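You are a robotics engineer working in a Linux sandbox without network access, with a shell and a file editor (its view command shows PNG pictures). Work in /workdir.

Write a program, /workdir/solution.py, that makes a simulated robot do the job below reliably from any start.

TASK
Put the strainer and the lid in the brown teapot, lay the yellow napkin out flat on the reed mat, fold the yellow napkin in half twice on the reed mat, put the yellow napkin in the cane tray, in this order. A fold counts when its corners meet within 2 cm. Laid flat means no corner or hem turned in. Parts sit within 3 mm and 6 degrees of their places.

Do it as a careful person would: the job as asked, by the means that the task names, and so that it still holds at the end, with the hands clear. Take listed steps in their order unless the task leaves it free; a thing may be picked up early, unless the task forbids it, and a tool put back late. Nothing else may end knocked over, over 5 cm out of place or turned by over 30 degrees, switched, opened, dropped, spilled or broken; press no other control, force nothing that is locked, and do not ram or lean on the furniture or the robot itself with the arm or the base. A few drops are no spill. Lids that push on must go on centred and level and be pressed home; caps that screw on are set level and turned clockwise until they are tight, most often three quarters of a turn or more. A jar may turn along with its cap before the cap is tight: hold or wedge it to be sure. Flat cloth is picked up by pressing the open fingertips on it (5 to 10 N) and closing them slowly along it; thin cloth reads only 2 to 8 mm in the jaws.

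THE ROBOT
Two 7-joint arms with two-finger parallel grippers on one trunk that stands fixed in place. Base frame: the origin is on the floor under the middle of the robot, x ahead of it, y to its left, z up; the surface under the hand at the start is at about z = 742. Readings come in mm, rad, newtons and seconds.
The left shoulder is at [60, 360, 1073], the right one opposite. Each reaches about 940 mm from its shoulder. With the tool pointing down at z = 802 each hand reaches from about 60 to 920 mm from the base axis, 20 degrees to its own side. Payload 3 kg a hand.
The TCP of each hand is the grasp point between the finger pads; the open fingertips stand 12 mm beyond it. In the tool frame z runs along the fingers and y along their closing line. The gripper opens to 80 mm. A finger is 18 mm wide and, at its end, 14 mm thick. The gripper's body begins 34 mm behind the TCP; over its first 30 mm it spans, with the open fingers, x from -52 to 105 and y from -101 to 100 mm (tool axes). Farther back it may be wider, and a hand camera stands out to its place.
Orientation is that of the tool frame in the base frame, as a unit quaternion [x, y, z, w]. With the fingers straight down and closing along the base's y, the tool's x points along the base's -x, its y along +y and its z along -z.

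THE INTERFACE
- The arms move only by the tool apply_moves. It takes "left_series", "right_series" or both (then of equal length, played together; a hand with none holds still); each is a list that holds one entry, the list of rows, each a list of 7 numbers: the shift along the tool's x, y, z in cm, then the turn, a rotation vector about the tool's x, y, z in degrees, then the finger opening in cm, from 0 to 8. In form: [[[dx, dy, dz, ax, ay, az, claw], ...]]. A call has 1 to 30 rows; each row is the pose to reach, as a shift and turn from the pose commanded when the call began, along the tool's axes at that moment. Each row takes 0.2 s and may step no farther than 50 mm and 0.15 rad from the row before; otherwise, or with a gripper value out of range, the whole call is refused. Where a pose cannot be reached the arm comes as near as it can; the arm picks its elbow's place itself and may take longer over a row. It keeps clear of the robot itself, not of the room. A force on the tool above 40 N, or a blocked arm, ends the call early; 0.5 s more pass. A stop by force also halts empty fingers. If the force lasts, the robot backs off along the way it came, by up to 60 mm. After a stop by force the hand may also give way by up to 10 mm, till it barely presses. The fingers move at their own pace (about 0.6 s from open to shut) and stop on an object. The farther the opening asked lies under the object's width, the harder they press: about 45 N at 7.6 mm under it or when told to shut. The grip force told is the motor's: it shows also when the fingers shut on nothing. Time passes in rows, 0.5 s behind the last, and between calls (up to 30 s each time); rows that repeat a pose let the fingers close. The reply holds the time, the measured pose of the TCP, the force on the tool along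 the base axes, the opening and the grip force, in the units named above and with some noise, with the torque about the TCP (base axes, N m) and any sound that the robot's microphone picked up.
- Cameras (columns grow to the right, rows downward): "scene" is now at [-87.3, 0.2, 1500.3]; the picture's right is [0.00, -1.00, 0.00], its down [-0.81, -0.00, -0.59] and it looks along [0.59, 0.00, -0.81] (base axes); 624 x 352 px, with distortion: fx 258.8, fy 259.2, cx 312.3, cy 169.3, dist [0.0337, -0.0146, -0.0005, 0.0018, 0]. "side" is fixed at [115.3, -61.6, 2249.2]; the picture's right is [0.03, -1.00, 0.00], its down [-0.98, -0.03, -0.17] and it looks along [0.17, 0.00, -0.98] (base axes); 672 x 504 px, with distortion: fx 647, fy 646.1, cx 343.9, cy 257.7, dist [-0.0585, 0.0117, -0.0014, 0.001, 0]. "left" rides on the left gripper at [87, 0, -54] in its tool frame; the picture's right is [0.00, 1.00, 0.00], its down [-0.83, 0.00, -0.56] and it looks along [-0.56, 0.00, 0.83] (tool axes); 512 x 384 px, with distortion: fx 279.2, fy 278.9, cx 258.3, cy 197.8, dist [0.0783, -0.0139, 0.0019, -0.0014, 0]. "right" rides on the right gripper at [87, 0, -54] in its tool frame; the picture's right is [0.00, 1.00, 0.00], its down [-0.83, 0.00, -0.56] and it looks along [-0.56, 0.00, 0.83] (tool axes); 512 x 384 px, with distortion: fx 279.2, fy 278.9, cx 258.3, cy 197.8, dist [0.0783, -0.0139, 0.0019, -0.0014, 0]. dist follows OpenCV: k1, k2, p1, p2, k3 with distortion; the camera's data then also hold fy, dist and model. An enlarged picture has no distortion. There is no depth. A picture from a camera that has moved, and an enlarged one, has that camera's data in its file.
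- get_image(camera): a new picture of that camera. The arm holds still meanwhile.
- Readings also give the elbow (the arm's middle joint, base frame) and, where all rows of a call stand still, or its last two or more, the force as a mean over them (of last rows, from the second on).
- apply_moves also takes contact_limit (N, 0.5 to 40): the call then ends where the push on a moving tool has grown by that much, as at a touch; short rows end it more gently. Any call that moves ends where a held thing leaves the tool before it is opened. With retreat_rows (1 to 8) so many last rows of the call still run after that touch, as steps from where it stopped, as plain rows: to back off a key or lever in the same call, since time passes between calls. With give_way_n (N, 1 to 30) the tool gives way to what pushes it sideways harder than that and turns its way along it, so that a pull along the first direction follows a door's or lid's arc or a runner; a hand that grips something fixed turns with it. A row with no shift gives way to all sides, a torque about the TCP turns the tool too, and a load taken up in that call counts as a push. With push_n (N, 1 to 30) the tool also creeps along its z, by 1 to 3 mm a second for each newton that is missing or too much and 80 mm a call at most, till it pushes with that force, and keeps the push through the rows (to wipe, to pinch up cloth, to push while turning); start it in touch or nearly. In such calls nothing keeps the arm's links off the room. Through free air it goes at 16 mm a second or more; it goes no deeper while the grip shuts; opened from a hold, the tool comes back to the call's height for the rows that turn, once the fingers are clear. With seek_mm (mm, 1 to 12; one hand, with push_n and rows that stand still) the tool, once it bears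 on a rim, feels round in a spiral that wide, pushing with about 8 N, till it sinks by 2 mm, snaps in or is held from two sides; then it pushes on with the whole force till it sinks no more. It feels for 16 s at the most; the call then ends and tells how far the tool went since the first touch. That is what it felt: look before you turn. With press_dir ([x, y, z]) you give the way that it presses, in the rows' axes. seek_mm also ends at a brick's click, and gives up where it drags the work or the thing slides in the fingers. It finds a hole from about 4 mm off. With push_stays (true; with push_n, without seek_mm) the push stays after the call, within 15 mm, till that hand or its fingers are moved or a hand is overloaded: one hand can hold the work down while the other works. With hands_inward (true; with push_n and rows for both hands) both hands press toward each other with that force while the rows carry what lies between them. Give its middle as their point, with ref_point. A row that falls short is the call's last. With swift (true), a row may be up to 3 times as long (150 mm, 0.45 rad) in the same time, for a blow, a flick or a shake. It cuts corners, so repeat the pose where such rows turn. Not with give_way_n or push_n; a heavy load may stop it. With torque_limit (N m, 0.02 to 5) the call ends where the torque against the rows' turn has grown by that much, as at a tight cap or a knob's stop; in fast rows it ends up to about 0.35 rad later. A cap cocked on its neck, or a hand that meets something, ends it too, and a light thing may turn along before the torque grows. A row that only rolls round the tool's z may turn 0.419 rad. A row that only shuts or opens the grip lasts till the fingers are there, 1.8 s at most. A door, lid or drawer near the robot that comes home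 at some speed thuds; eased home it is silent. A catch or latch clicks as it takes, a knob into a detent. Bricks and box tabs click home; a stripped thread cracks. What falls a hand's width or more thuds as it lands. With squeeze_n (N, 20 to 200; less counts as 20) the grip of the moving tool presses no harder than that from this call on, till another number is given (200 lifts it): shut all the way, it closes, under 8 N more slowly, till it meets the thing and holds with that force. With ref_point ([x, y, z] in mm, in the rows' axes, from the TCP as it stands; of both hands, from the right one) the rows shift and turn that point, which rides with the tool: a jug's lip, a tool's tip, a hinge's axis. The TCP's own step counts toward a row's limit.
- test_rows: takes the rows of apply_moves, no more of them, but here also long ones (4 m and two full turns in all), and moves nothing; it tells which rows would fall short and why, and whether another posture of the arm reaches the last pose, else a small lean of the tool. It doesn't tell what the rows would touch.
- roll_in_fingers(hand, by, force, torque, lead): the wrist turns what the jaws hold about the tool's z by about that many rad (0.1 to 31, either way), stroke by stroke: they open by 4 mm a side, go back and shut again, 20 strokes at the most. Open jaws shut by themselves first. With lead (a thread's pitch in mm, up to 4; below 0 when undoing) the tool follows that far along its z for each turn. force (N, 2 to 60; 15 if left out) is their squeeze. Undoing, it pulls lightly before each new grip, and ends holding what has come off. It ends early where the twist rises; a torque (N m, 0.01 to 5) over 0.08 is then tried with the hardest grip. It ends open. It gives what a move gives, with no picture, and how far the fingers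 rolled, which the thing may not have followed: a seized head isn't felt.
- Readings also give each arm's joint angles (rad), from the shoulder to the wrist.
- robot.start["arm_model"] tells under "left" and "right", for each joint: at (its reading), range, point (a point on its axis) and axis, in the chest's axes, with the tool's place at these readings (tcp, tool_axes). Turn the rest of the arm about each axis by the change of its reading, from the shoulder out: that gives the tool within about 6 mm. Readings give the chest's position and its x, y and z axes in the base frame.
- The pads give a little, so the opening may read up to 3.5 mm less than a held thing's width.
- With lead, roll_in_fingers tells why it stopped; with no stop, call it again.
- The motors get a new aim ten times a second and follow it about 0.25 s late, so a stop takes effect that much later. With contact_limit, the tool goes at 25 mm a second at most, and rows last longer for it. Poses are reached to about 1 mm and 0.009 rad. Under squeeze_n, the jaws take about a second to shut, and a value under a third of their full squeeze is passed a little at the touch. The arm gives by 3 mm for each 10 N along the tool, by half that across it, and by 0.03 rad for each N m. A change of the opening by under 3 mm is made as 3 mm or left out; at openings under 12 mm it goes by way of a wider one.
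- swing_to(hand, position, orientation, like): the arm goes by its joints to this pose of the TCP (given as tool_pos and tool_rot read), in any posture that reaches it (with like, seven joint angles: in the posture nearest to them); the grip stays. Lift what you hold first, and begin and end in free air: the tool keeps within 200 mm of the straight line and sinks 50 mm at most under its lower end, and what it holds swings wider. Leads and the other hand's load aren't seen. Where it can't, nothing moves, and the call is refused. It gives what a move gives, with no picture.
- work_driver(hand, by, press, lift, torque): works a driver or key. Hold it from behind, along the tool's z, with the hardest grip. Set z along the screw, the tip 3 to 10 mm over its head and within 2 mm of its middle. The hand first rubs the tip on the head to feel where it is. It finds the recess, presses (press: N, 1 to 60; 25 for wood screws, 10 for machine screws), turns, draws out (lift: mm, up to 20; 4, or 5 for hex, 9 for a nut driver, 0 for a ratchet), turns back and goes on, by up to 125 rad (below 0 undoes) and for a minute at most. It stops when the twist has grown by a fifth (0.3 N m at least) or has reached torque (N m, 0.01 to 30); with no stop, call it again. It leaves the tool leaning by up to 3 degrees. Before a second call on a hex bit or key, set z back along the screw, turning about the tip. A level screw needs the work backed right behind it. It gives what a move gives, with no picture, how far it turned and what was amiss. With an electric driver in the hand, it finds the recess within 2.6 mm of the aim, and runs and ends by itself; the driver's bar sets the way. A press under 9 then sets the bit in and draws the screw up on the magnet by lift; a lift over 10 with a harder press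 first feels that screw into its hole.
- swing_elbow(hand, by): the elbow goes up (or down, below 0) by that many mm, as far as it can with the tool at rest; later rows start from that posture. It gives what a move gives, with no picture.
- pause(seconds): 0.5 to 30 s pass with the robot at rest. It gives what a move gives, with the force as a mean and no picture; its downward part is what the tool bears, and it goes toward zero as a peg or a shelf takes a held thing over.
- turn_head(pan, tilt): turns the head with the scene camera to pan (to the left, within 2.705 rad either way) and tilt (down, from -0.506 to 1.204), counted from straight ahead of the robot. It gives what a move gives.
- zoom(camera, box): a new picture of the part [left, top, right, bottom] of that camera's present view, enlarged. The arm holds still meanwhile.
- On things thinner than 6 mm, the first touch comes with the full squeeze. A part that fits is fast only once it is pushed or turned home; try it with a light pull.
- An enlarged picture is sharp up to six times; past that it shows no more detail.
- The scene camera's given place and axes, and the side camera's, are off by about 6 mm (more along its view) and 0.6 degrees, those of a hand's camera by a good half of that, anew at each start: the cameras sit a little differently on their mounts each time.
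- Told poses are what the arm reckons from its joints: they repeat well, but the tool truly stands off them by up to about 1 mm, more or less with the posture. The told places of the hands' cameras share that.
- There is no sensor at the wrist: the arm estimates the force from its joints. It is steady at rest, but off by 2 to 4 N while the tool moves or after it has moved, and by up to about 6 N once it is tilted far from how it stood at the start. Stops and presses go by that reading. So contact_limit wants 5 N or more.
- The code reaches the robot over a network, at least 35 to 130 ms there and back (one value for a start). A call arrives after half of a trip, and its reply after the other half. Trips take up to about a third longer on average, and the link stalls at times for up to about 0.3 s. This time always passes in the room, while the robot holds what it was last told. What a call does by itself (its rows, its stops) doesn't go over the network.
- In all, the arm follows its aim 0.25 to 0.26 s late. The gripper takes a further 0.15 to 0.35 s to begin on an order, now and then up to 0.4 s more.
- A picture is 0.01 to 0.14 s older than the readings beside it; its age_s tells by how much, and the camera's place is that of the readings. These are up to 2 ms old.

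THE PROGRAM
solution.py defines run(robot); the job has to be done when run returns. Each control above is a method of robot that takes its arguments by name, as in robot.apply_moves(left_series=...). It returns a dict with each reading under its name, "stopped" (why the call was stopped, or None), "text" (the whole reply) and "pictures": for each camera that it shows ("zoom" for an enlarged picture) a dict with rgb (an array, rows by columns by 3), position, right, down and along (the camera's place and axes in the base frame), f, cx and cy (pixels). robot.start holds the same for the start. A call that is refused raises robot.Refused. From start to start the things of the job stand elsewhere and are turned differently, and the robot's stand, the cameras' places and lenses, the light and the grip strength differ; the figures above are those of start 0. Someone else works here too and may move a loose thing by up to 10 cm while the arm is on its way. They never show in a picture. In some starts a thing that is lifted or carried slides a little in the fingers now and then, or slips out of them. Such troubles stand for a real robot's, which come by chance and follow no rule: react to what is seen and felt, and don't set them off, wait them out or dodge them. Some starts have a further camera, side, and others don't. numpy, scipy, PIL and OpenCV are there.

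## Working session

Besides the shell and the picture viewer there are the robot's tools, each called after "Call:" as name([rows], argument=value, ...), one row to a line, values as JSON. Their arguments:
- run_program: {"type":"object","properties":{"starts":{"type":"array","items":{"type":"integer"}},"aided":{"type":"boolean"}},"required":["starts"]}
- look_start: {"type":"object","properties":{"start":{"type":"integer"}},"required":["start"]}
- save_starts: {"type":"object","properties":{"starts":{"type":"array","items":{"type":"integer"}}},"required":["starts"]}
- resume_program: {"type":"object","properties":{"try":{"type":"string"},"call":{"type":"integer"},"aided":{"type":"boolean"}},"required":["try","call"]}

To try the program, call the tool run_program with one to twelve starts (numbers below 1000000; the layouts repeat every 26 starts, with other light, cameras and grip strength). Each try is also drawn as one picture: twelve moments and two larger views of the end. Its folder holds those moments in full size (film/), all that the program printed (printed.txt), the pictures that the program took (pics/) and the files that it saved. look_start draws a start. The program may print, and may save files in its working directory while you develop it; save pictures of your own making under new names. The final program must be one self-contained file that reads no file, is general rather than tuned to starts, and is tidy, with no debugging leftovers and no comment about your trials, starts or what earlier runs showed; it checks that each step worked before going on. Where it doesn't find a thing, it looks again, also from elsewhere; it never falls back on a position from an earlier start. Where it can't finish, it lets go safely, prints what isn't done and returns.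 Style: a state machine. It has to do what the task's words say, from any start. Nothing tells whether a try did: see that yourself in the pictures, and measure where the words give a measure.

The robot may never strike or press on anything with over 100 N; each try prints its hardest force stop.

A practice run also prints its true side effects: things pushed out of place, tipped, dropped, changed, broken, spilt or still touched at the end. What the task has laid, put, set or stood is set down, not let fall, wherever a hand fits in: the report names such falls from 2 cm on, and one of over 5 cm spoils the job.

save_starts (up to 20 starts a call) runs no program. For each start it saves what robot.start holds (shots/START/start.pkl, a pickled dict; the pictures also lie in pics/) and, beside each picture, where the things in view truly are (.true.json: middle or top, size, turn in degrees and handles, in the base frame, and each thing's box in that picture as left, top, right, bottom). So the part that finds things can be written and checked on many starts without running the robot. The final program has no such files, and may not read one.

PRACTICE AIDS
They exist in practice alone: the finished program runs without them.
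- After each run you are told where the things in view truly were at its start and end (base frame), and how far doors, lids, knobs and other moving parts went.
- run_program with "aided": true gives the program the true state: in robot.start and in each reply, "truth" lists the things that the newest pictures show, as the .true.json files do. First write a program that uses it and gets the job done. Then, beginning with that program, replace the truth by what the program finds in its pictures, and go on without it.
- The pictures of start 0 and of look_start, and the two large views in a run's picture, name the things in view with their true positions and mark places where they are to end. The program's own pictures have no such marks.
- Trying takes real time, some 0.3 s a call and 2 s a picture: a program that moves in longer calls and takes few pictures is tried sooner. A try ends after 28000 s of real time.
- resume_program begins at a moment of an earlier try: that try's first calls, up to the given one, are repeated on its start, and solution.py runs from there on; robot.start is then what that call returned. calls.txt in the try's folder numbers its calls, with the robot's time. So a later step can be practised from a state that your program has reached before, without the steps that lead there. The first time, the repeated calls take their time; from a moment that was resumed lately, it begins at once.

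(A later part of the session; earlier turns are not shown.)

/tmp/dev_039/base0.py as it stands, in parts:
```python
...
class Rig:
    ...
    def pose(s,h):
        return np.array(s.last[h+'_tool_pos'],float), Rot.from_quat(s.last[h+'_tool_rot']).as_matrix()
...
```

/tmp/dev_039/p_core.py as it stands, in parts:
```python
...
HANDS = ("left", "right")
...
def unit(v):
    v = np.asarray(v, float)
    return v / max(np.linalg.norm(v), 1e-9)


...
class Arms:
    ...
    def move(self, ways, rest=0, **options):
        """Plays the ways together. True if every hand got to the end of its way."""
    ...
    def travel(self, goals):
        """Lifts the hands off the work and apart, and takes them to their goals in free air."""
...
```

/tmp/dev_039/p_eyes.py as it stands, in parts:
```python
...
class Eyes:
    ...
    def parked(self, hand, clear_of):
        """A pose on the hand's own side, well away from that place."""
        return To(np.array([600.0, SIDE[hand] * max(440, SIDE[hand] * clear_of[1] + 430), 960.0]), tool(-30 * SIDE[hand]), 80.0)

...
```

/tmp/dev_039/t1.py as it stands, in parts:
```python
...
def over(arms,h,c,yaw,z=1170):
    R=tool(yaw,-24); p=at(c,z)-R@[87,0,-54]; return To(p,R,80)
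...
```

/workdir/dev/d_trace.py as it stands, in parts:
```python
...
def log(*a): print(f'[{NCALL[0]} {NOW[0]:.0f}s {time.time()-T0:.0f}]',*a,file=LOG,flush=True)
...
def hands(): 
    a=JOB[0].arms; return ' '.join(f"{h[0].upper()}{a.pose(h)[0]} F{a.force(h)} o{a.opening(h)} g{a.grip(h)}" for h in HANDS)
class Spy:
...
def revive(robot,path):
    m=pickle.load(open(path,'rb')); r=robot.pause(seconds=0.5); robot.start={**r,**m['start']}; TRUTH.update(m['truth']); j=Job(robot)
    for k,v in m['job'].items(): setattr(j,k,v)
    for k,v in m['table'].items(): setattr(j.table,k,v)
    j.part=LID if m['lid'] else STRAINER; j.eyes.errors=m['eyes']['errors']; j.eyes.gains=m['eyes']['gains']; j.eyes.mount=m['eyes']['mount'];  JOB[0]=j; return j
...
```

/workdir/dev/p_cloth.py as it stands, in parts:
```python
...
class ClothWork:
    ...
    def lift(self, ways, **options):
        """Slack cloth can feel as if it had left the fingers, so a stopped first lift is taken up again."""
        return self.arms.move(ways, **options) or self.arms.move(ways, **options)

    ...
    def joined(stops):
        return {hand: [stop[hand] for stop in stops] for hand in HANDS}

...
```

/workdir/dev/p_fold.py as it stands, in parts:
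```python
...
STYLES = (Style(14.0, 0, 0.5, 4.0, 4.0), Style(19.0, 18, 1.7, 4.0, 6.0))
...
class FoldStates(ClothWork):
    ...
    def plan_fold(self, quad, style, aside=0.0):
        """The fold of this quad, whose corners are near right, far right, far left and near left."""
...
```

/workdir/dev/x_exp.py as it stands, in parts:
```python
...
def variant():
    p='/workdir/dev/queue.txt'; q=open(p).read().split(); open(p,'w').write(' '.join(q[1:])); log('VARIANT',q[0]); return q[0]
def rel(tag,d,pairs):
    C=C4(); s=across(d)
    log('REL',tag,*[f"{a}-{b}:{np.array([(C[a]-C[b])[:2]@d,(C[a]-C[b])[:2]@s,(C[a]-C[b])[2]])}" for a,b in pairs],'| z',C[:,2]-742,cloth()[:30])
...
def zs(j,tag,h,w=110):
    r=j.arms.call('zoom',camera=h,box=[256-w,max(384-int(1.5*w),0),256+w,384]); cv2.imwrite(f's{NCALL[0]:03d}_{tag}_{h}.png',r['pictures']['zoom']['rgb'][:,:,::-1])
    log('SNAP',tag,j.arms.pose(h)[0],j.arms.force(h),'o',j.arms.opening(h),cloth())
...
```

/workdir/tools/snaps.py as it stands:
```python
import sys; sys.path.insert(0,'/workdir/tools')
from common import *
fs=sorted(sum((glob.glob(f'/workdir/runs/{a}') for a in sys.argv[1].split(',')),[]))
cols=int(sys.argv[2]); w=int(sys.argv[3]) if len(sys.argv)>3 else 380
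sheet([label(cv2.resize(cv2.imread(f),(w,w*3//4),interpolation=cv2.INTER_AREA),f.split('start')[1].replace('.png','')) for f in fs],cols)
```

View /tmp/m.png

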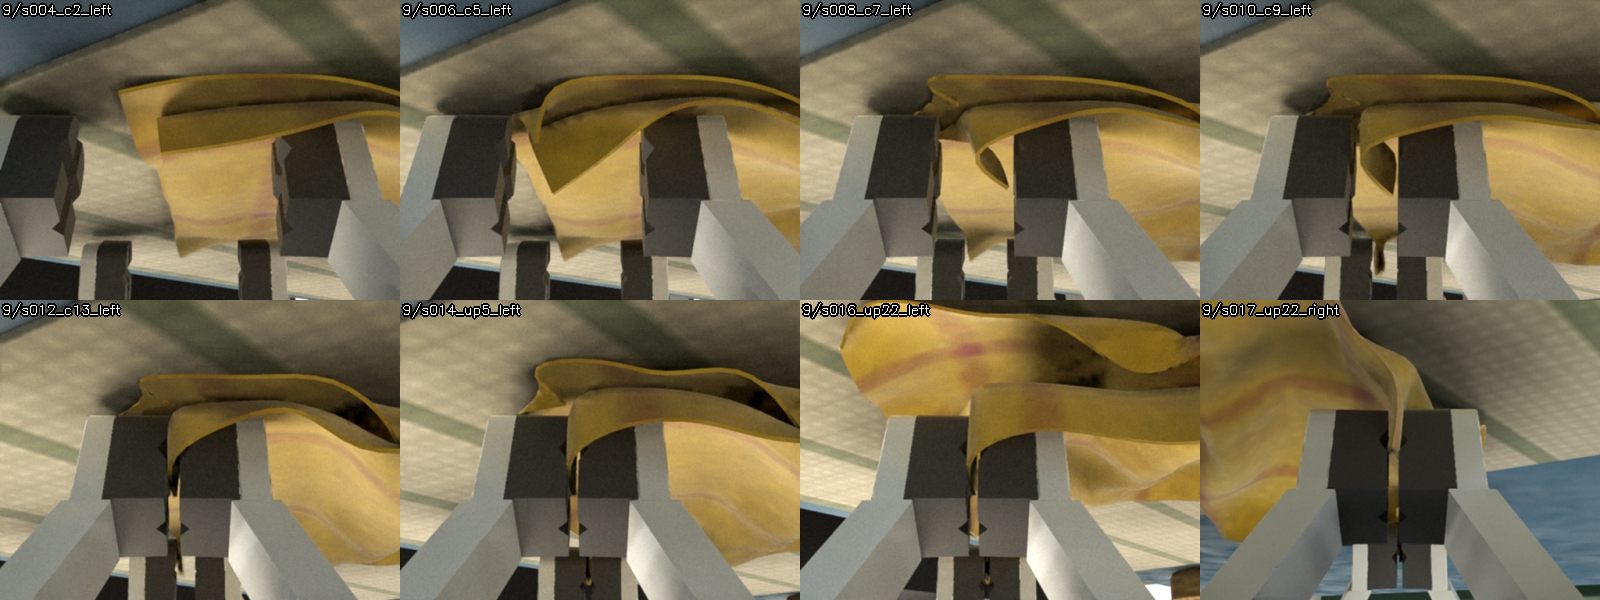

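```bash
cd /workdir/dev; cat x_lab.py > x_exp.py; cat >> x_exp.py <<'EOF'
def run(robot):
    global FIRM
    j=revive(Spy(robot),'/workdir/runs/040_start9/memo0023_check_fold.pkl'); a=j.arms; STATE[0]='lab'
    dip,FIRM,inset=map(float,variant().split(','))
    q=np.array([[397.7, 24.5], [656.6, -141.0], [727.1, -21.6], [478.8, 140.5]]); plan=j.plan_fold(q,STYLES[1]._replace(dip=dip,inset=inset)); d=unit(q[1]-q[0]); P=[(2,1),(3,1)]
    a.move(j.joined(plan.down))
    for k0,k1 in ((0,7),(7,13)):
        a.move(j.joined(plan.closing[k0:k1])); log(hands(),[round(float(np.degrees(np.arcsin(a.pose(h)[1][2,1]))),1) for h in HANDS]); rel('c',d,P); zs(j,f'c{k1}','left',100)
    j.lift(j.joined(plan.over[:2]),rest=1); zs(j,'up22','left',100); zs(j,'up22','right',100); rel('up22',d,P)
EOF
echo "0,3,19 0,7,19 -1,5,19" > queue.txt; cd ..; tools/mk.sh 9999 x_exp.py
```

```text
1805 ../solution.py
```

Call:
resume_program(try="040_start9", call=196, aided=true)

```text
start 9: the program ran to its end; ended at 403 s after 9 calls; force stops 0; side effects: tray napkin is still touched; picture: runs/042_start9/film.png
truly, at the start (base frame, mm): teapot strainer middle [791.0, 246.0, 768.0], turned -126.0 degrees; brown teapot lid middle [676.0, 387.0, 756.0], turned 84.0 degrees; yellow napkin middle [511.0, 308.0, 761.0], its own corners [[429.0, 308.0, 741.0], [483.0, 249.0, 741.0], [607.0, 260.0, 757.0], [477.0, 340.0, 777.0]], 23% lying open; reed mat top [565.0, -70.0, 742.0], turned 0.0 degrees; tea tray top [547.0, -420.0, 745.0], turned -90.0 degrees
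truly, at the end (base frame, mm): teapot strainer middle [670.0, -423.0, 808.0], turned -125.0 degrees; brown teapot lid middle [669.0, -424.0, 846.0], turned 84.0 degrees; yellow napkin middle [567.0, 1.0, 748.0], its own corners [[727.0, -22.0, 754.0], [719.0, -14.0, 745.0], [476.0, 132.0, 749.0], [504.0, 115.0, 779.0]], 48% lying open; reed mat top [565.0, -70.0, 742.0], turned 0.0 degrees; tea tray top [547.0, -420.0, 745.0], turned -90.0 degrees
```

Call:
resume_program(try="040_start9", call=196, aided=true)

```text
start 9: the program ran to its end; ended at 403 s after 9 calls; force stops 0; side effects: tray napkin is still touched; picture: runs/043_start9/film.png
truly, at the start (base frame, mm): teapot strainer middle [791.0, 246.0, 768.0], turned -126.0 degrees; brown teapot lid middle [676.0, 387.0, 756.0], turned 84.0 degrees; yellow napkin middle [511.0, 308.0, 761.0], its own corners [[429.0, 308.0, 741.0], [483.0, 249.0, 741.0], [607.0, 260.0, 757.0], [477.0, 340.0, 777.0]], 23% lying open; reed mat top [565.0, -70.0, 742.0], turned 0.0 degrees; tea tray top [547.0, -420.0, 745.0], turned -90.0 degrees
truly, at the end (base frame, mm): teapot strainer middle [670.0, -423.0, 808.0], turned -125.0 degrees; brown teapot lid middle [669.0, -424.0, 846.0], turned 84.0 degrees; yellow napkin middle [567.0, -1.0, 748.0], its own corners [[727.0, -22.0, 754.0], [719.0, -14.0, 745.0], [476.0, 125.0, 752.0], [500.0, 109.0, 778.0]], 47% lying open; reed mat top [565.0, -70.0, 742.0], turned 0.0 degrees; tea tray top [547.0, -420.0, 745.0], turned -90.0 degrees
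```

Call:
resume_program(try="040_start9", call=196, aided=true)

```text
start 9: the program ran to its end; ended at 403 s after 9 calls; force stops 0; side effects: tray napkin is still touched; picture: runs/044_start9/film.png
truly, at the start (base frame, mm): teapot strainer middle [791.0, 246.0, 768.0], turned -126.0 degrees; brown teapot lid middle [676.0, 387.0, 756.0], turned 84.0 degrees; yellow napkin middle [511.0, 308.0, 761.0], its own corners [[429.0, 308.0, 741.0], [483.0, 249.0, 741.0], [607.0, 260.0, 757.0], [477.0, 340.0, 777.0]], 23% lying open; reed mat top [565.0, -70.0, 742.0], turned 0.0 degrees; tea tray top [547.0, -420.0, 745.0], turned -90.0 degrees
truly, at the end (base frame, mm): teapot strainer middle [670.0, -423.0, 808.0], turned -125.0 degrees; brown teapot lid middle [669.0, -424.0, 846.0], turned 84.0 degrees; yellow napkin middle [566.0, 1.0, 747.0], its own corners [[726.0, -22.0, 754.0], [719.0, -14.0, 745.0], [473.0, 134.0, 747.0], [507.0, 120.0, 763.0]], 47% lying open; reed mat top [565.0, -70.0, 742.0], turned 0.0 degrees; tea tray top [547.0, -420.0, 745.0], turned -90.0 degrees
```

```bash
cd /workdir; cat runs/04[234]_start9/log.txt | grep -vE "SNAP|STAGE" | cut -c1-130; python3 tools/snaps.py '04[234]*/s0*.png' 4 400
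```

```text
[1 389s 3] VARIANT 0,3,19
[3 398s 22] L[487.8 118.  757.6] F[-3.6  1.6  9.6] o16.3 g0.2 R[424.2  27.7 758. ] F[-3.9  1.   6.5] o15.6 g0.1 [0.3, 0.0]
[3 398s 22] REL c 2-1:[-268.9   -4.5   -2. ] 3-1:[-265.    -6.8   14. ] | z [12.  3.  1. 17.] open 0.48 near 17 all 280 [[72
[5 400s 29] L[493.8 113.5 757.9] F[-4.2  1.  10.3] o2.0 g8.7 R[430.5  23.8 758.1] F[-3.1  2.2  5.4] o2.0 g5.9 [0.2, 0.2]
[5 400s 29] REL c 2-1:[-263.9   -4.9   -2. ] 3-1:[-257.8   -7.    14. ] | z [12.  3.  1. 17.] open 0.48 near 17 all 275 [[72
[7 402s 39]    lift True [(1.7, 8.3), (2.0, 5.6)] 
[9 402s 42] REL up22 2-1:[-283.4   -7.9    4. ] 3-1:[-250.6   -7.1   34. ] | z [12.  3.  7. 37.] open 0.48 near 44 all 295 [[72
[1 389s 2] VARIANT 0,7,19
[3 399s 18] L[488.3 118.7 757.4] F[-7.   2.3 20.1] o15.3 g0.2 R[423.2  29.  757.8] F[-5.8  1.2 13. ] o15.6 g0.1 [0.5, 0.0]
[3 399s 18] REL c 2-1:[-271.2   -8.4   -2. ] 3-1:[-260.7  -13.6   12. ] | z [12.  3.  1. 15.] open 0.49 near 18 all 283 [[72
[5 401s 30] L[494.8 114.1 757.4] F[-6.4  4.2 20.1] o1.7 g25.1 R[430.   24.9 757.8] F[-4.1  4.3 12.6] o4.1 g5.5 [0.3, 0.2]
[5 401s 30] REL c 2-1:[-262.1   -9.7   -2. ] 3-1:[-258.   -14.2   13. ] | z [12.  3.  1. 16.] open 0.48 near 16 all 273 [[72
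[7 403s 42]    lift True [(1.4, 24.9), (2.0, 24.8)] 
[9 403s 45] REL up22 2-1:[-279.6  -13.8    7. ] 3-1:[-250.8  -14.3   33. ] | z [12.  3. 10. 36.] open 0.47 near 39 all 291 [[72
[1 389s 2] VARIANT -1,5,19
[3 399s 23] L[488.4 118.4 757.7] F[-6.   2.6 13.9] o15.6 g0.2 R[423.7  28.1 758.2] F[-5.1  0.6  7.8] o15.6 g0.1 [-0.5, 1.1]
[3 399s 23] REL c 2-1:[-284.     2.4   -2. ] 3-1:[-269.1    1.3   -1. ] | z [12.  3.  1.  2.] open 0.49 near 15 all 294 [[72
[5 400s 34] L[494.9 114.  757.9] F[-5.7  1.9 14.9] o2.0 g10.0 R[430.6  24.1 758.3] F[-4.5  2.7  8.6] o5.8 g16.1 [-0.7, 1.1]
[5 400s 34] REL c 2-1:[-279.9    1.5   -2. ] 3-1:[-258.    -1.1   -2. ] | z [12.  3.  1.  1.] open 0.48 near 22 all 290 [[72
[7 403s 44]    lift True [(2.0, 9.6), (2.0, 25.0)] 
[9 403s 47] REL up22 2-1:[-287.    -7.8    2. ] 3-1:[-250.8   -1.3   18. ] | z [12.  3.  5. 21.] open 0.47 near 40 all 297 [[72
```

View /tmp/m.png

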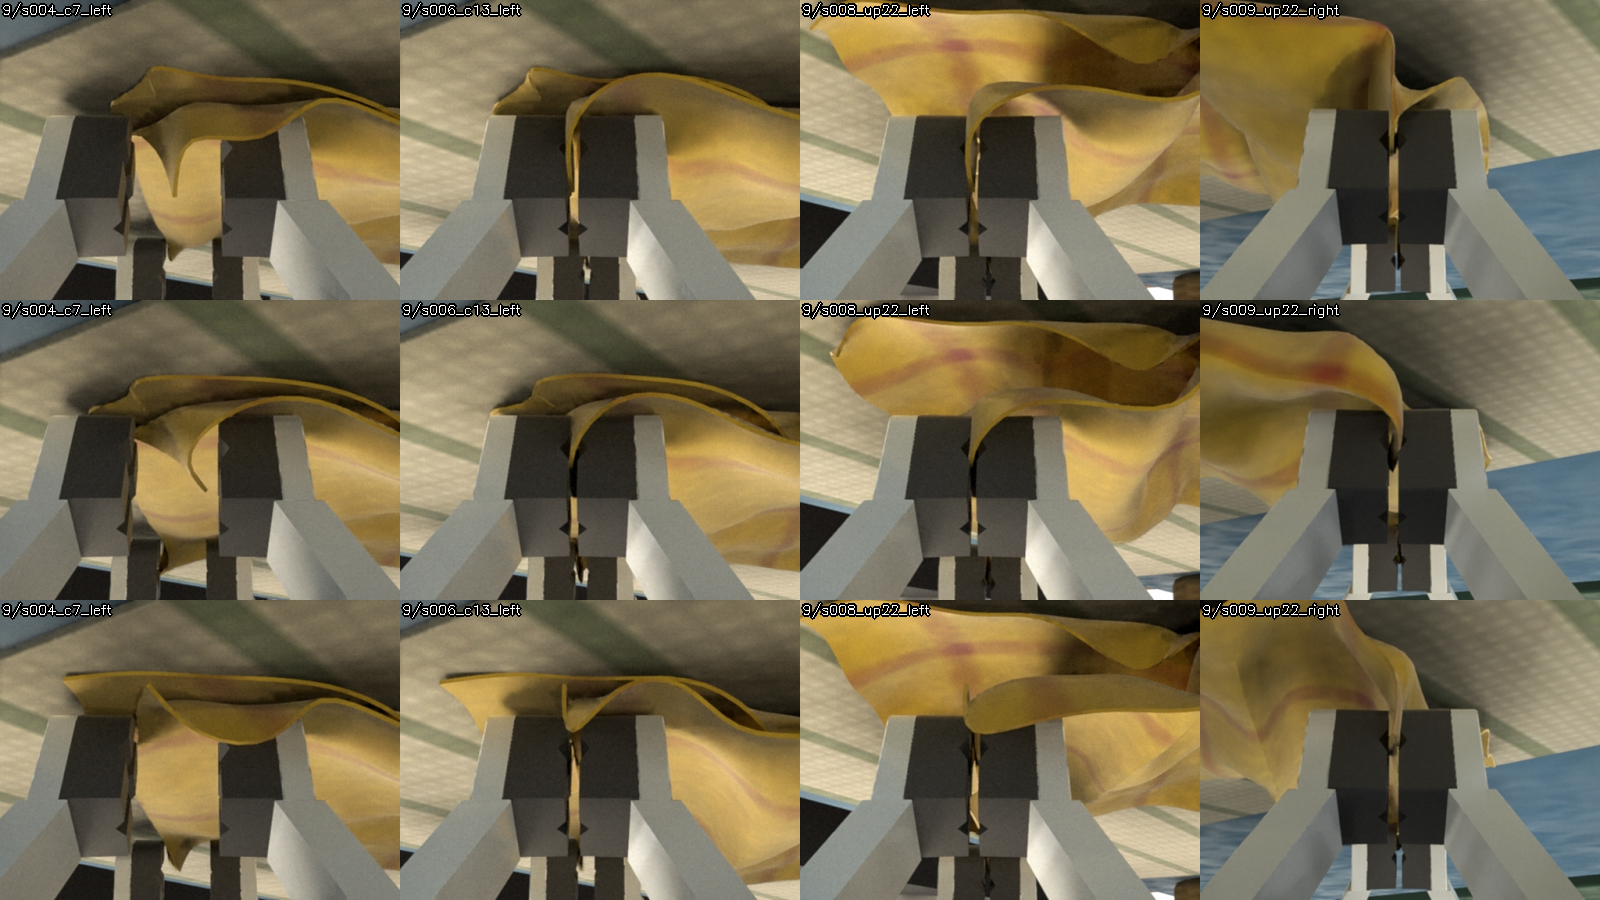

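```bash
cd /workdir/dev; cat x_lab.py > x_exp.py; cat >> x_exp.py <<'EOF'
def run(robot):
    global FIRM
    j=revive(Spy(robot),'/workdir/runs/040_start9/memo0023_check_fold.pkl'); a=j.arms; STATE[0]='lab'
    dip,FIRM,inset=map(float,variant().split(','))
    q=np.array([[397.7, 24.5], [656.6, -141.0], [727.1, -21.6], [478.8, 140.5]]); plan=j.plan_fold(q,STYLES[1]._replace(dip=dip,inset=inset,tilt=0)); d=unit(q[1]-q[0]); P=[(2,1),(3,1)]
    L=lambda s:{'left':j.joined(s)['left']}
    a.travel({'left':plan.down[0]['left'],'right':j.eyes.parked('right',q[0])})
    a.move(L(plan.down[1:]))
    for k0,k1 in ((0,6),(6,8),(8,13)):
        a.move(L(plan.closing[k0:k1])); log(hands()[:60]); rel('c',d,P); zs(j,f'c{k1}','left',100)
    j.lift(L(plan.over[:2]),rest=1); zs(j,'up22','left',100); rel('up22',d,P)
EOF
echo "0.7,3,14 0.7,3,26" > queue.txt; cd ..; tools/mk.sh 9999 x_exp.py
```

```text
1807 ../solution.py
```

Call:
resume_program(try="040_start9", call=196, aided=true)

```text
start 9: the program ran to its end; ended at 405 s after 11 calls; force stops 0; side effects: tray napkin is still touched; picture: runs/045_start9/film.png
truly, at the start (base frame, mm): teapot strainer middle [791.0, 246.0, 768.0], turned -126.0 degrees; brown teapot lid middle [676.0, 387.0, 756.0], turned 84.0 degrees; yellow napkin middle [511.0, 308.0, 761.0], its own corners [[429.0, 308.0, 741.0], [483.0, 249.0, 741.0], [607.0, 260.0, 757.0], [477.0, 340.0, 777.0]], 23% lying open; reed mat top [565.0, -70.0, 742.0], turned 0.0 degrees; tea tray top [547.0, -420.0, 745.0], turned -90.0 degrees
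truly, at the end (base frame, mm): teapot strainer middle [670.0, -423.0, 808.0], turned -125.0 degrees; brown teapot lid middle [669.0, -424.0, 846.0], turned 84.0 degrees; yellow napkin middle [567.0, 3.0, 747.0], its own corners [[727.0, -22.0, 754.0], [719.0, -14.0, 745.0], [505.0, 116.0, 769.0], [510.0, 123.0, 778.0]], 47% lying open; reed mat top [565.0, -70.0, 742.0], turned 0.0 degrees; tea tray top [547.0, -420.0, 745.0], turned -90.0 degrees; brown teapot middle [670.0, -420.0, 785.0], turned -90.0 degrees; cane tray middle [547.0, -420.0, 751.0], turned -90.0 degrees
```

Call:
resume_program(try="040_start9", call=196, aided=true)

```text
start 9: the program ran to its end; ended at 405 s after 11 calls; force stops 0; side effects: tray napkin is still touched; picture: runs/046_start9/film.png
truly, at the start (base frame, mm): teapot strainer middle [791.0, 246.0, 768.0], turned -126.0 degrees; brown teapot lid middle [676.0, 387.0, 756.0], turned 84.0 degrees; yellow napkin middle [511.0, 308.0, 761.0], its own corners [[429.0, 308.0, 741.0], [483.0, 249.0, 741.0], [607.0, 260.0, 757.0], [477.0, 340.0, 777.0]], 23% lying open; reed mat top [565.0, -70.0, 742.0], turned 0.0 degrees; tea tray top [547.0, -420.0, 745.0], turned -90.0 degrees
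truly, at the end (base frame, mm): teapot strainer middle [670.0, -423.0, 808.0], turned -125.0 degrees; brown teapot lid middle [669.0, -424.0, 846.0], turned 84.0 degrees; yellow napkin middle [567.0, 2.0, 748.0], its own corners [[727.0, -22.0, 754.0], [719.0, -14.0, 745.0], [497.0, 119.0, 767.0], [497.0, 116.0, 774.0]], 46% lying open; reed mat top [565.0, -70.0, 742.0], turned 0.0 degrees; tea tray top [547.0, -420.0, 745.0], turned -90.0 degrees; brown teapot middle [670.0, -420.0, 785.0], turned -90.0 degrees; cane tray middle [547.0, -420.0, 751.0], turned -90.0 degrees
```

```bash
cd /workdir; cat runs/04[56]_start9/log.txt | grep -vE "SNAP|STAGE" | cut -c1-110; python3 tools/snaps.py '04[56]*/s0*.png' 4 400
```

```text
[1 389s 3] VARIANT 0.7,3,14
[4 399s 27] L[486.7 120.3 755.4] F[-4.1  1.3  8.6] o19.0 g0.0 R[ 600.5 -
[4 399s 27] REL c 2-1:[-274.4   -3.3    4. ] 3-1:[-273.2    2.2   10. ] | z [12.  3.  7. 13.] open 0.49 near 1
[6 401s 35] L[490.3 118.1 755.5] F[-3.2  1.3  8.5] o11.9 g0.2 R[ 600.3 -
[6 401s 35] REL c 2-1:[-268.   -4.    1.] 3-1:[-266.5    2.9   12. ] | z [12.  3.  4. 15.] open 0.48 near 14 a
[8 402s 44] L[495.1 114.8 755.4] F[-2.9  3.2  8. ] o7.5 g4.2 R[ 600.3 -4
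[8 402s 44] REL c 2-1:[-259.5   -4.4    0. ] 3-1:[-254.9    3.2   11. ] | z [12.  3.  3. 14.] open 0.48 near 1
[10 404s 55]    lift True [(2.0, 23.2)] 
[11 404s 57] REL up22 2-1:[-250.3   -5.7   24. ] 3-1:[-249.9    2.9   33. ] | z [12.  3. 27. 36.] open 0.47 ne
[1 389s 3] VARIANT 0.7,3,26
[4 399s 26] L[479.8 110.3 755.3] F[-3.2  1.2  7.8] o19.4 g0.0 R[ 600.1 -
[4 399s 26] REL c 2-1:[-279.1   -1.6    6. ] 3-1:[-276.3   -2.2   12. ] | z [12.  3.  9. 15.] open 0.49 near 1
[6 401s 37] L[483.  108.1 755.3] F[-2.7  1.4  9.5] o11.9 g0.0 R[ 600.  -
[6 401s 37] REL c 2-1:[-276.3   -2.2    2. ] 3-1:[-273.    -3.6   12. ] | z [12.  3.  5. 15.] open 0.48 near 1
[8 402s 48] L[488.5 105.1 755.5] F[-4.5  2.2  8.2] o2.0 g22.3 R[ 600.  -
[8 402s 48] REL c 2-1:[-260.8   -4.1    1. ] 3-1:[-265.4  -11.8    8. ] | z [12.  3.  4. 11.] open 0.47 near 1
[10 405s 60]    lift True [(2.0, 22.5)] 
[11 405s 62] REL up22 2-1:[-258.7   -7.5   22. ] 3-1:[-257.1  -10.    29. ] | z [12.  3. 25. 32.] open 0.46 ne
```

View /tmp/m.png

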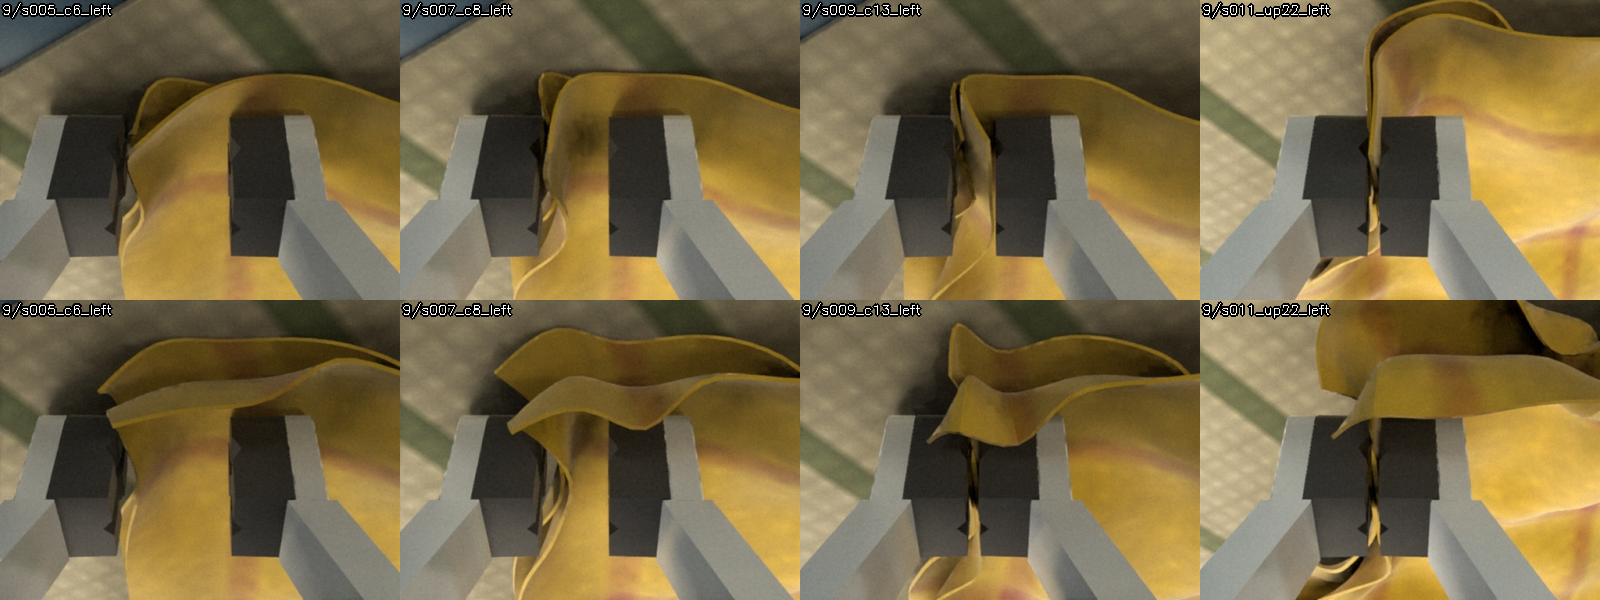

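```bash
cd /workdir/dev; wc -l p_*.py; cat p_head.py p_core.py
```

```text
  370 p_cloth.py
  293 p_core.py
  169 p_eyes.py
  207 p_fold.py
    4 p_head.py
   61 p_job.py
  183 p_outline.py
  115 p_shapes.py
  175 p_teapot.py
 1577 total
"""Puts the strainer and the lid in the teapot, lays the napkin out flat, folds it twice and stows it in the tray.

Lengths are in mm and angles in degrees, in the robot's base frame. Job at the end of the file is the state machine.
"""
import copy
from collections import Counter, namedtuple
from itertools import product

import cv2
import numpy as np
from scipy.ndimage import gaussian_filter1d, maximum_filter1d, median_filter
from scipy.optimize import least_squares
from scipy.spatial.transform import Rotation

HANDS = ("left", "right")
SIDE = {"left": 1.0, "right": -1.0}
UP = np.array([0.0, 0.0, 1.0])
FINGERS_DOWN = np.diag([-1.0, 1.0, -1.0])
FINGERTIP = 12.0          # mm from the TCP to the end of the fingers
FINGER_WIDTH = 18.0
WRIST_BACK, WRIST_SIDE = 207.0, 88.0
ARM_SPAN = 702.0          # shoulder to wrist, a little short of the stretched arm
SAFE_HEIGHT = 890.0       # the fingers pass over everything on the table

# A stop on a hand's way. None keeps a value; step is the length of a row in mm.
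To = namedtuple("To", "position rotation claw step", defaults=(None, None, None, 45.0))


# ---------------------------------------------------------------- geometry

def unit(v):
    v = np.asarray(v, float)
    return v / max(np.linalg.norm(v), 1e-9)


def dist(a, b):
    return float(np.linalg.norm(np.asarray(a, float) - np.asarray(b, float)))


def heading(v):
    return float(np.degrees(np.arctan2(v[1], v[0])))


def along(degrees):
    return np.array([np.cos(np.radians(degrees)), np.sin(np.radians(degrees))])


def wrap(degrees):
    return (degrees + 180.0) % 360.0 - 180.0


def across(v):
    """The plane vector turned a quarter to the left."""
    return np.array([-v[1], v[0]], float)


def at(xy, z):
    return np.array([xy[0], xy[1], z], float)


def turn(axis, degrees):
    return Rotation.from_rotvec(unit(axis) * np.radians(degrees)).as_matrix()


def tool(yaw, tilt=0.0):
    """Fingers down, the camera behind them as seen along yaw; tilt swings the fingers toward yaw."""
    return turn(UP, yaw) @ turn([0, -1, 0], tilt) @ FINGERS_DOWN


def fingertip_drop(rotation, claw):
    """How far the lowest edge of the fingertips lies under the TCP."""
    return float(np.abs(rotation[2]) @ [FINGER_WIDTH / 2, claw / 2 + 7, FINGERTIP])


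def other(hand):
    return HANDS[hand == "left"]


def yaw_of(rotation):
    q = Rotation.from_matrix(rotation @ FINGERS_DOWN).as_quat()
    return wrap(2 * np.degrees(np.arctan2(q[2], q[3])))


# ---------------------------------------------------------------- arms

class Arms:
    """Moves the two hands through poses given in the base frame."""

    def __init__(self, robot):
        self.robot = robot
        self.reading = dict(robot.start)
        self.aim = {h: self.pose(h) for h in HANDS}
        self.claw = {h: min(self.opening(h), 80.0) if self.grip(h) < 3 else 0.0 for h in HANDS}
        chest = np.array(robot.start["chest position"])
        self.shoulder = {h: chest + robot.start["arm_model"][h]["point"][0] for h in HANDS}

    def pose(self, hand):
        return (np.array(self.reading[hand + "_tool_pos"], float),
                Rotation.from_quat(self.reading[hand + "_tool_rot"]).as_matrix())

    def opening(self, hand):
        return self.reading[hand + "_opening"]

    def grip(self, hand):
        return self.reading[hand + "_grasp_force"]

    def force(self, hand):
        return np.array(self.reading[hand + "_ft_force"], float)

    def call(self, name, **arguments):
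        reply = getattr(self.robot, name)(**arguments)
        self.reading.update(reply)
        return reply

    def bearing(self, hand, point):
        return heading(np.asarray(point)[:2] - self.shoulder[hand][:2])

    def spare(self, hand, position, rotation):
        """How many mm of reach the arm has left at this pose."""
        axis = rotation[:, 2]
        d = position - WRIST_BACK * axis - self.shoulder[hand]
        lengthwise = d @ axis
        return ARM_SPAN - np.hypot(lengthwise, np.linalg.norm(d - lengthwise * axis) - WRIST_SIDE)

    def leaned(self, hand, position, rotation, stretch=0.0):
        """The rotation, with the fingers swung outward as far as it takes to reach the position."""
        hinge = at(-across(along(self.bearing(hand, position))), 0)
        options = [turn(hinge, a) @ rotation for a in range(0, 61, 3)]
        spare = [self.spare(hand, position, r) + stretch for r in options]
        return next((r for r, s in zip(options, spare) if s >= 0), options[int(np.argmax(spare))])

    def roll(self, hand, position, yaw):
        """How far the wrist is rolled from the middle of its range."""
        return wrap(yaw - self.bearing(hand, position) + 45 * SIDE[hand])

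    def rows(self, hand, poses):
        p0, r0 = self.aim[hand]
        return [[float(v) for v in (*(r0.T @ (p - p0) / 10),
                                    *Rotation.from_matrix(r0.T @ r).as_rotvec(degrees=True), claw / 10)]
                for p, r, claw in poses]

    def unwound(self, hand, position, rotation):
        """A pose as six numbers that blend without taking the wrist through its end stop."""
        yaw = yaw_of(rotation)
        lean = Rotation.from_matrix(turn(UP, -yaw) @ rotation @ FINGERS_DOWN).as_rotvec(degrees=True)
        yaw = self.roll(hand, position, yaw) + self.bearing(hand, position) - 45 * SIDE[hand]
        return np.r_[position, yaw, lean[:2]]

    def trace(self, ways):
        """Cuts the ways of the hands into rows of equal number."""
        now = {h: To(*self.aim[h], self.claw[h]) for h in ways}
        poses = {h: [] for h in ways}
        for k in range(max(map(len, ways.values()))):
            ends, count = {}, 1
            for h, way in ways.items():
                goal = To(*(old if new is None else new for old, new in zip(now[h], way[min(k, len(way) - 1)])))
                ends[h] = self.unwound(h, *now[h][:2]), self.unwound(h, *goal[:2])
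                change = ends[h][1] - ends[h][0]
                count = max(count, int(np.ceil(np.linalg.norm(change[:3]) / goal.step)),
                            int(np.ceil((abs(change[3]) + np.linalg.norm(change[4:])) / 8.4)))
                now[h] = goal
            for h in ways:
                for v in np.linspace(*ends[h], count + 1)[1:]:
                    lean = Rotation.from_rotvec([v[4], v[5], 0], degrees=True).as_matrix()
                    poses[h].append((v[:3], turn(UP, v[3]) @ lean @ FINGERS_DOWN, now[h].claw))
        return poses

    def move(self, ways, rest=0, **options):
        """Plays the ways together. True if every hand got to the end of its way."""
        poses = {h: p + p[-1:] * rest for h, p in self.trace(ways).items()}
        for first in range(0, len(next(iter(poses.values()))), 30):
            part = {h: p[first:first + 30] for h, p in poses.items()}
            reply = self.call("apply_moves", **{h + "_series": [self.rows(h, p)] for h, p in part.items()}, **options)
            arrived = not reply["stopped"]
            for h, p in part.items():
                position, rotation, self.claw[h] = p[-1]
                off = dist(self.pose(h)[0], position) > 12 or \
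                    Rotation.from_matrix(rotation.T @ self.pose(h)[1]).magnitude() > 0.06
                self.aim[h] = self.pose(h) if reply["stopped"] or off else (position, rotation)
                arrived &= not off
            if not arrived:
                return False
        return True

    def clear(self, ways):
        """True if the hands can go these ways without falling short."""
        series = {}
        for h, poses in self.trace(ways).items():
            picked = np.linspace(len(poses) - 1, 0, min(len(poses), 30)).round().astype(int)[::-1]
            series[h + "_series"] = [self.rows(h, [poses[k] for k in picked])]
        try:
            return not any("fall short" in key for key in self.robot.test_rows(**series))
        except self.robot.Refused:
            return False

    def swing(self, hand, position, rotation, **options):
        try:
            self.call("swing_to", hand=hand, position=position.tolist(),
                      orientation=Rotation.from_matrix(rotation).as_quat().tolist(), **options)
        except self.robot.Refused:
            return False
        self.aim[hand] = self.pose(hand)
        return True

    def unwind(self, hand):
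        """Brings a twisted upper arm back into the plane of the arm, with the tool left where it is."""
        joints = [float(j) for j in self.reading[hand + "_joint angles"]]
        if abs(joints[2]) > 0.55 and self.aim[hand][0][2] > SAFE_HEIGHT + 30:
            joints[0] = -SIDE[hand] * float(np.radians(self.bearing(hand, self.aim[hand][0])))
            joints[2] = joints[4] = 0.0
            self.swing(hand, *self.aim[hand], like=joints)

    def travel(self, goals):
        """Lifts the hands off the work and apart, and takes them to their goals in free air."""
        gap = (self.aim["left"][0] - self.aim["right"][0])[:2]
        apart = at(unit(gap), 0) * max(340 - np.linalg.norm(gap), 0) / 2
        goals = {h: goal._replace(rotation=self.aim[h][1]) if goal.rotation is None else goal for h, goal in goals.items()}
        ways = {h: [To(self.raised(h, 790), step=30), To(self.raised(h, SAFE_HEIGHT) + SIDE[h] * apart), goal]
                for h, goal in goals.items()}
        arrived = self.move(ways, rest=1)
        for hand in sorted(goals, key=lambda h: -SIDE[h] * goals[h].position[1]):
            self.unwind(hand)
            if not (arrived or self.move({hand: [To(self.raised(hand, SAFE_HEIGHT + 50)), goals[hand]]}, rest=1)):
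                self.swing(hand, *goals[hand][:2])
        return all(dist(self.aim[h][0], goal.position) < 10 for h, goal in goals.items())

    def settle(self, hand):
        """Takes up what the hand is off its aim."""
        self.move({hand: [To(2 * self.aim[hand][0] - self.pose(hand)[0])]})

    def shifted(self, hand, by):
        return self.aim[hand][0] + np.asarray(by, float)

    def raised(self, hand, z):
        """Straight above the hand, no lower than z."""
        return at(self.aim[hand][0], max(self.aim[hand][0][2], z))


# ---------------------------------------------------------------- cameras

class View:
    """A picture with its camera."""

    def __init__(self, picture, gain=1.0):
        self.rgb = np.ascontiguousarray(picture["rgb"] * gain, np.float32)
        self.position = np.array(picture["position"], float)
        self.axes = np.array([picture[k] for k in ("right", "down", "along")], float)
        self.focal = np.array([picture["f"], picture.get("fy", picture["f"])], float)
        self.centre = np.array([picture["cx"], picture["cy"]], float)
        self.distortion = np.array(picture.get("dist", np.zeros(5)), float)
        self.size = np.array(self.rgb.shape[1::-1], float)

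    def remounted(self, error):
        """The same view from a camera that is shifted (mm) and turned (degrees) along its own axes."""
        view = copy.copy(self)
        view.position = self.position + error[:3] @ self.axes
        view.axes = Rotation.from_rotvec(error[3:], degrees=True).as_matrix() @ self.axes
        return view

    def pixels(self, points):
        local = (np.asarray(points, float) - self.position) @ self.axes.T
        depth = np.maximum(local[..., 2], 1e-3)
        x, y = np.clip(local[..., 0] / depth, -2, 2), np.clip(local[..., 1] / depth, -2, 2)
        k1, k2, p1, p2, k3 = self.distortion
        r = np.minimum(x * x + y * y, 3.0)
        gain = 1 + r * (k1 + r * (k2 + r * k3))
        return np.stack([x * gain + 2 * p1 * x * y + p2 * (r + 2 * x * x),
                         y * gain + 2 * p2 * x * y + p1 * (r + 2 * y * y)], -1) * self.focal + self.centre

    def rays(self, pixels):
        flat = (np.asarray(pixels, float).reshape(-1, 2) - self.centre) / self.focal
        flat = cv2.undistortPoints(flat[:, None], np.eye(3), self.distortion)[:, 0]
        return np.c_[flat, np.ones(len(flat))] @ self.axes

    def on_plane(self, pixels, z):
        rays = self.rays(pixels)
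        return self.position[:2] + rays[:, :2] * ((z - self.position[2]) / rays[:, 2])[:, None]


class Plan:
    """A view drawn onto a level plane: rows run along the base's x, columns along its y."""

    def __init__(self, view, middle, half, z, scale=1.0):
        self.origin = np.asarray(middle, float)[:2] - half
        self.scale = scale
        count = np.ceil(2 * np.broadcast_to(half, 2) / scale).astype(int)
        grid = np.stack(np.meshgrid(np.arange(count[0]), np.arange(count[1]), indexing="ij"), -1)
        self.grid = self.origin + grid * scale
        uv = view.pixels(np.dstack([self.grid, np.full(count, z)])).astype(np.float32)
        self.seen = ((uv > 1) & (uv < view.size - 2)).all(-1)
        self.rgb = cv2.remap(view.rgb, uv[..., 0], uv[..., 1], cv2.INTER_LINEAR)

    def points(self, pixels):
        return self.origin + np.asarray(pixels, float)[..., ::-1] * self.scale

    def pixels(self, points):
        return ((np.asarray(points, float)[..., :2] - self.origin) / self.scale)[..., ::-1]
```

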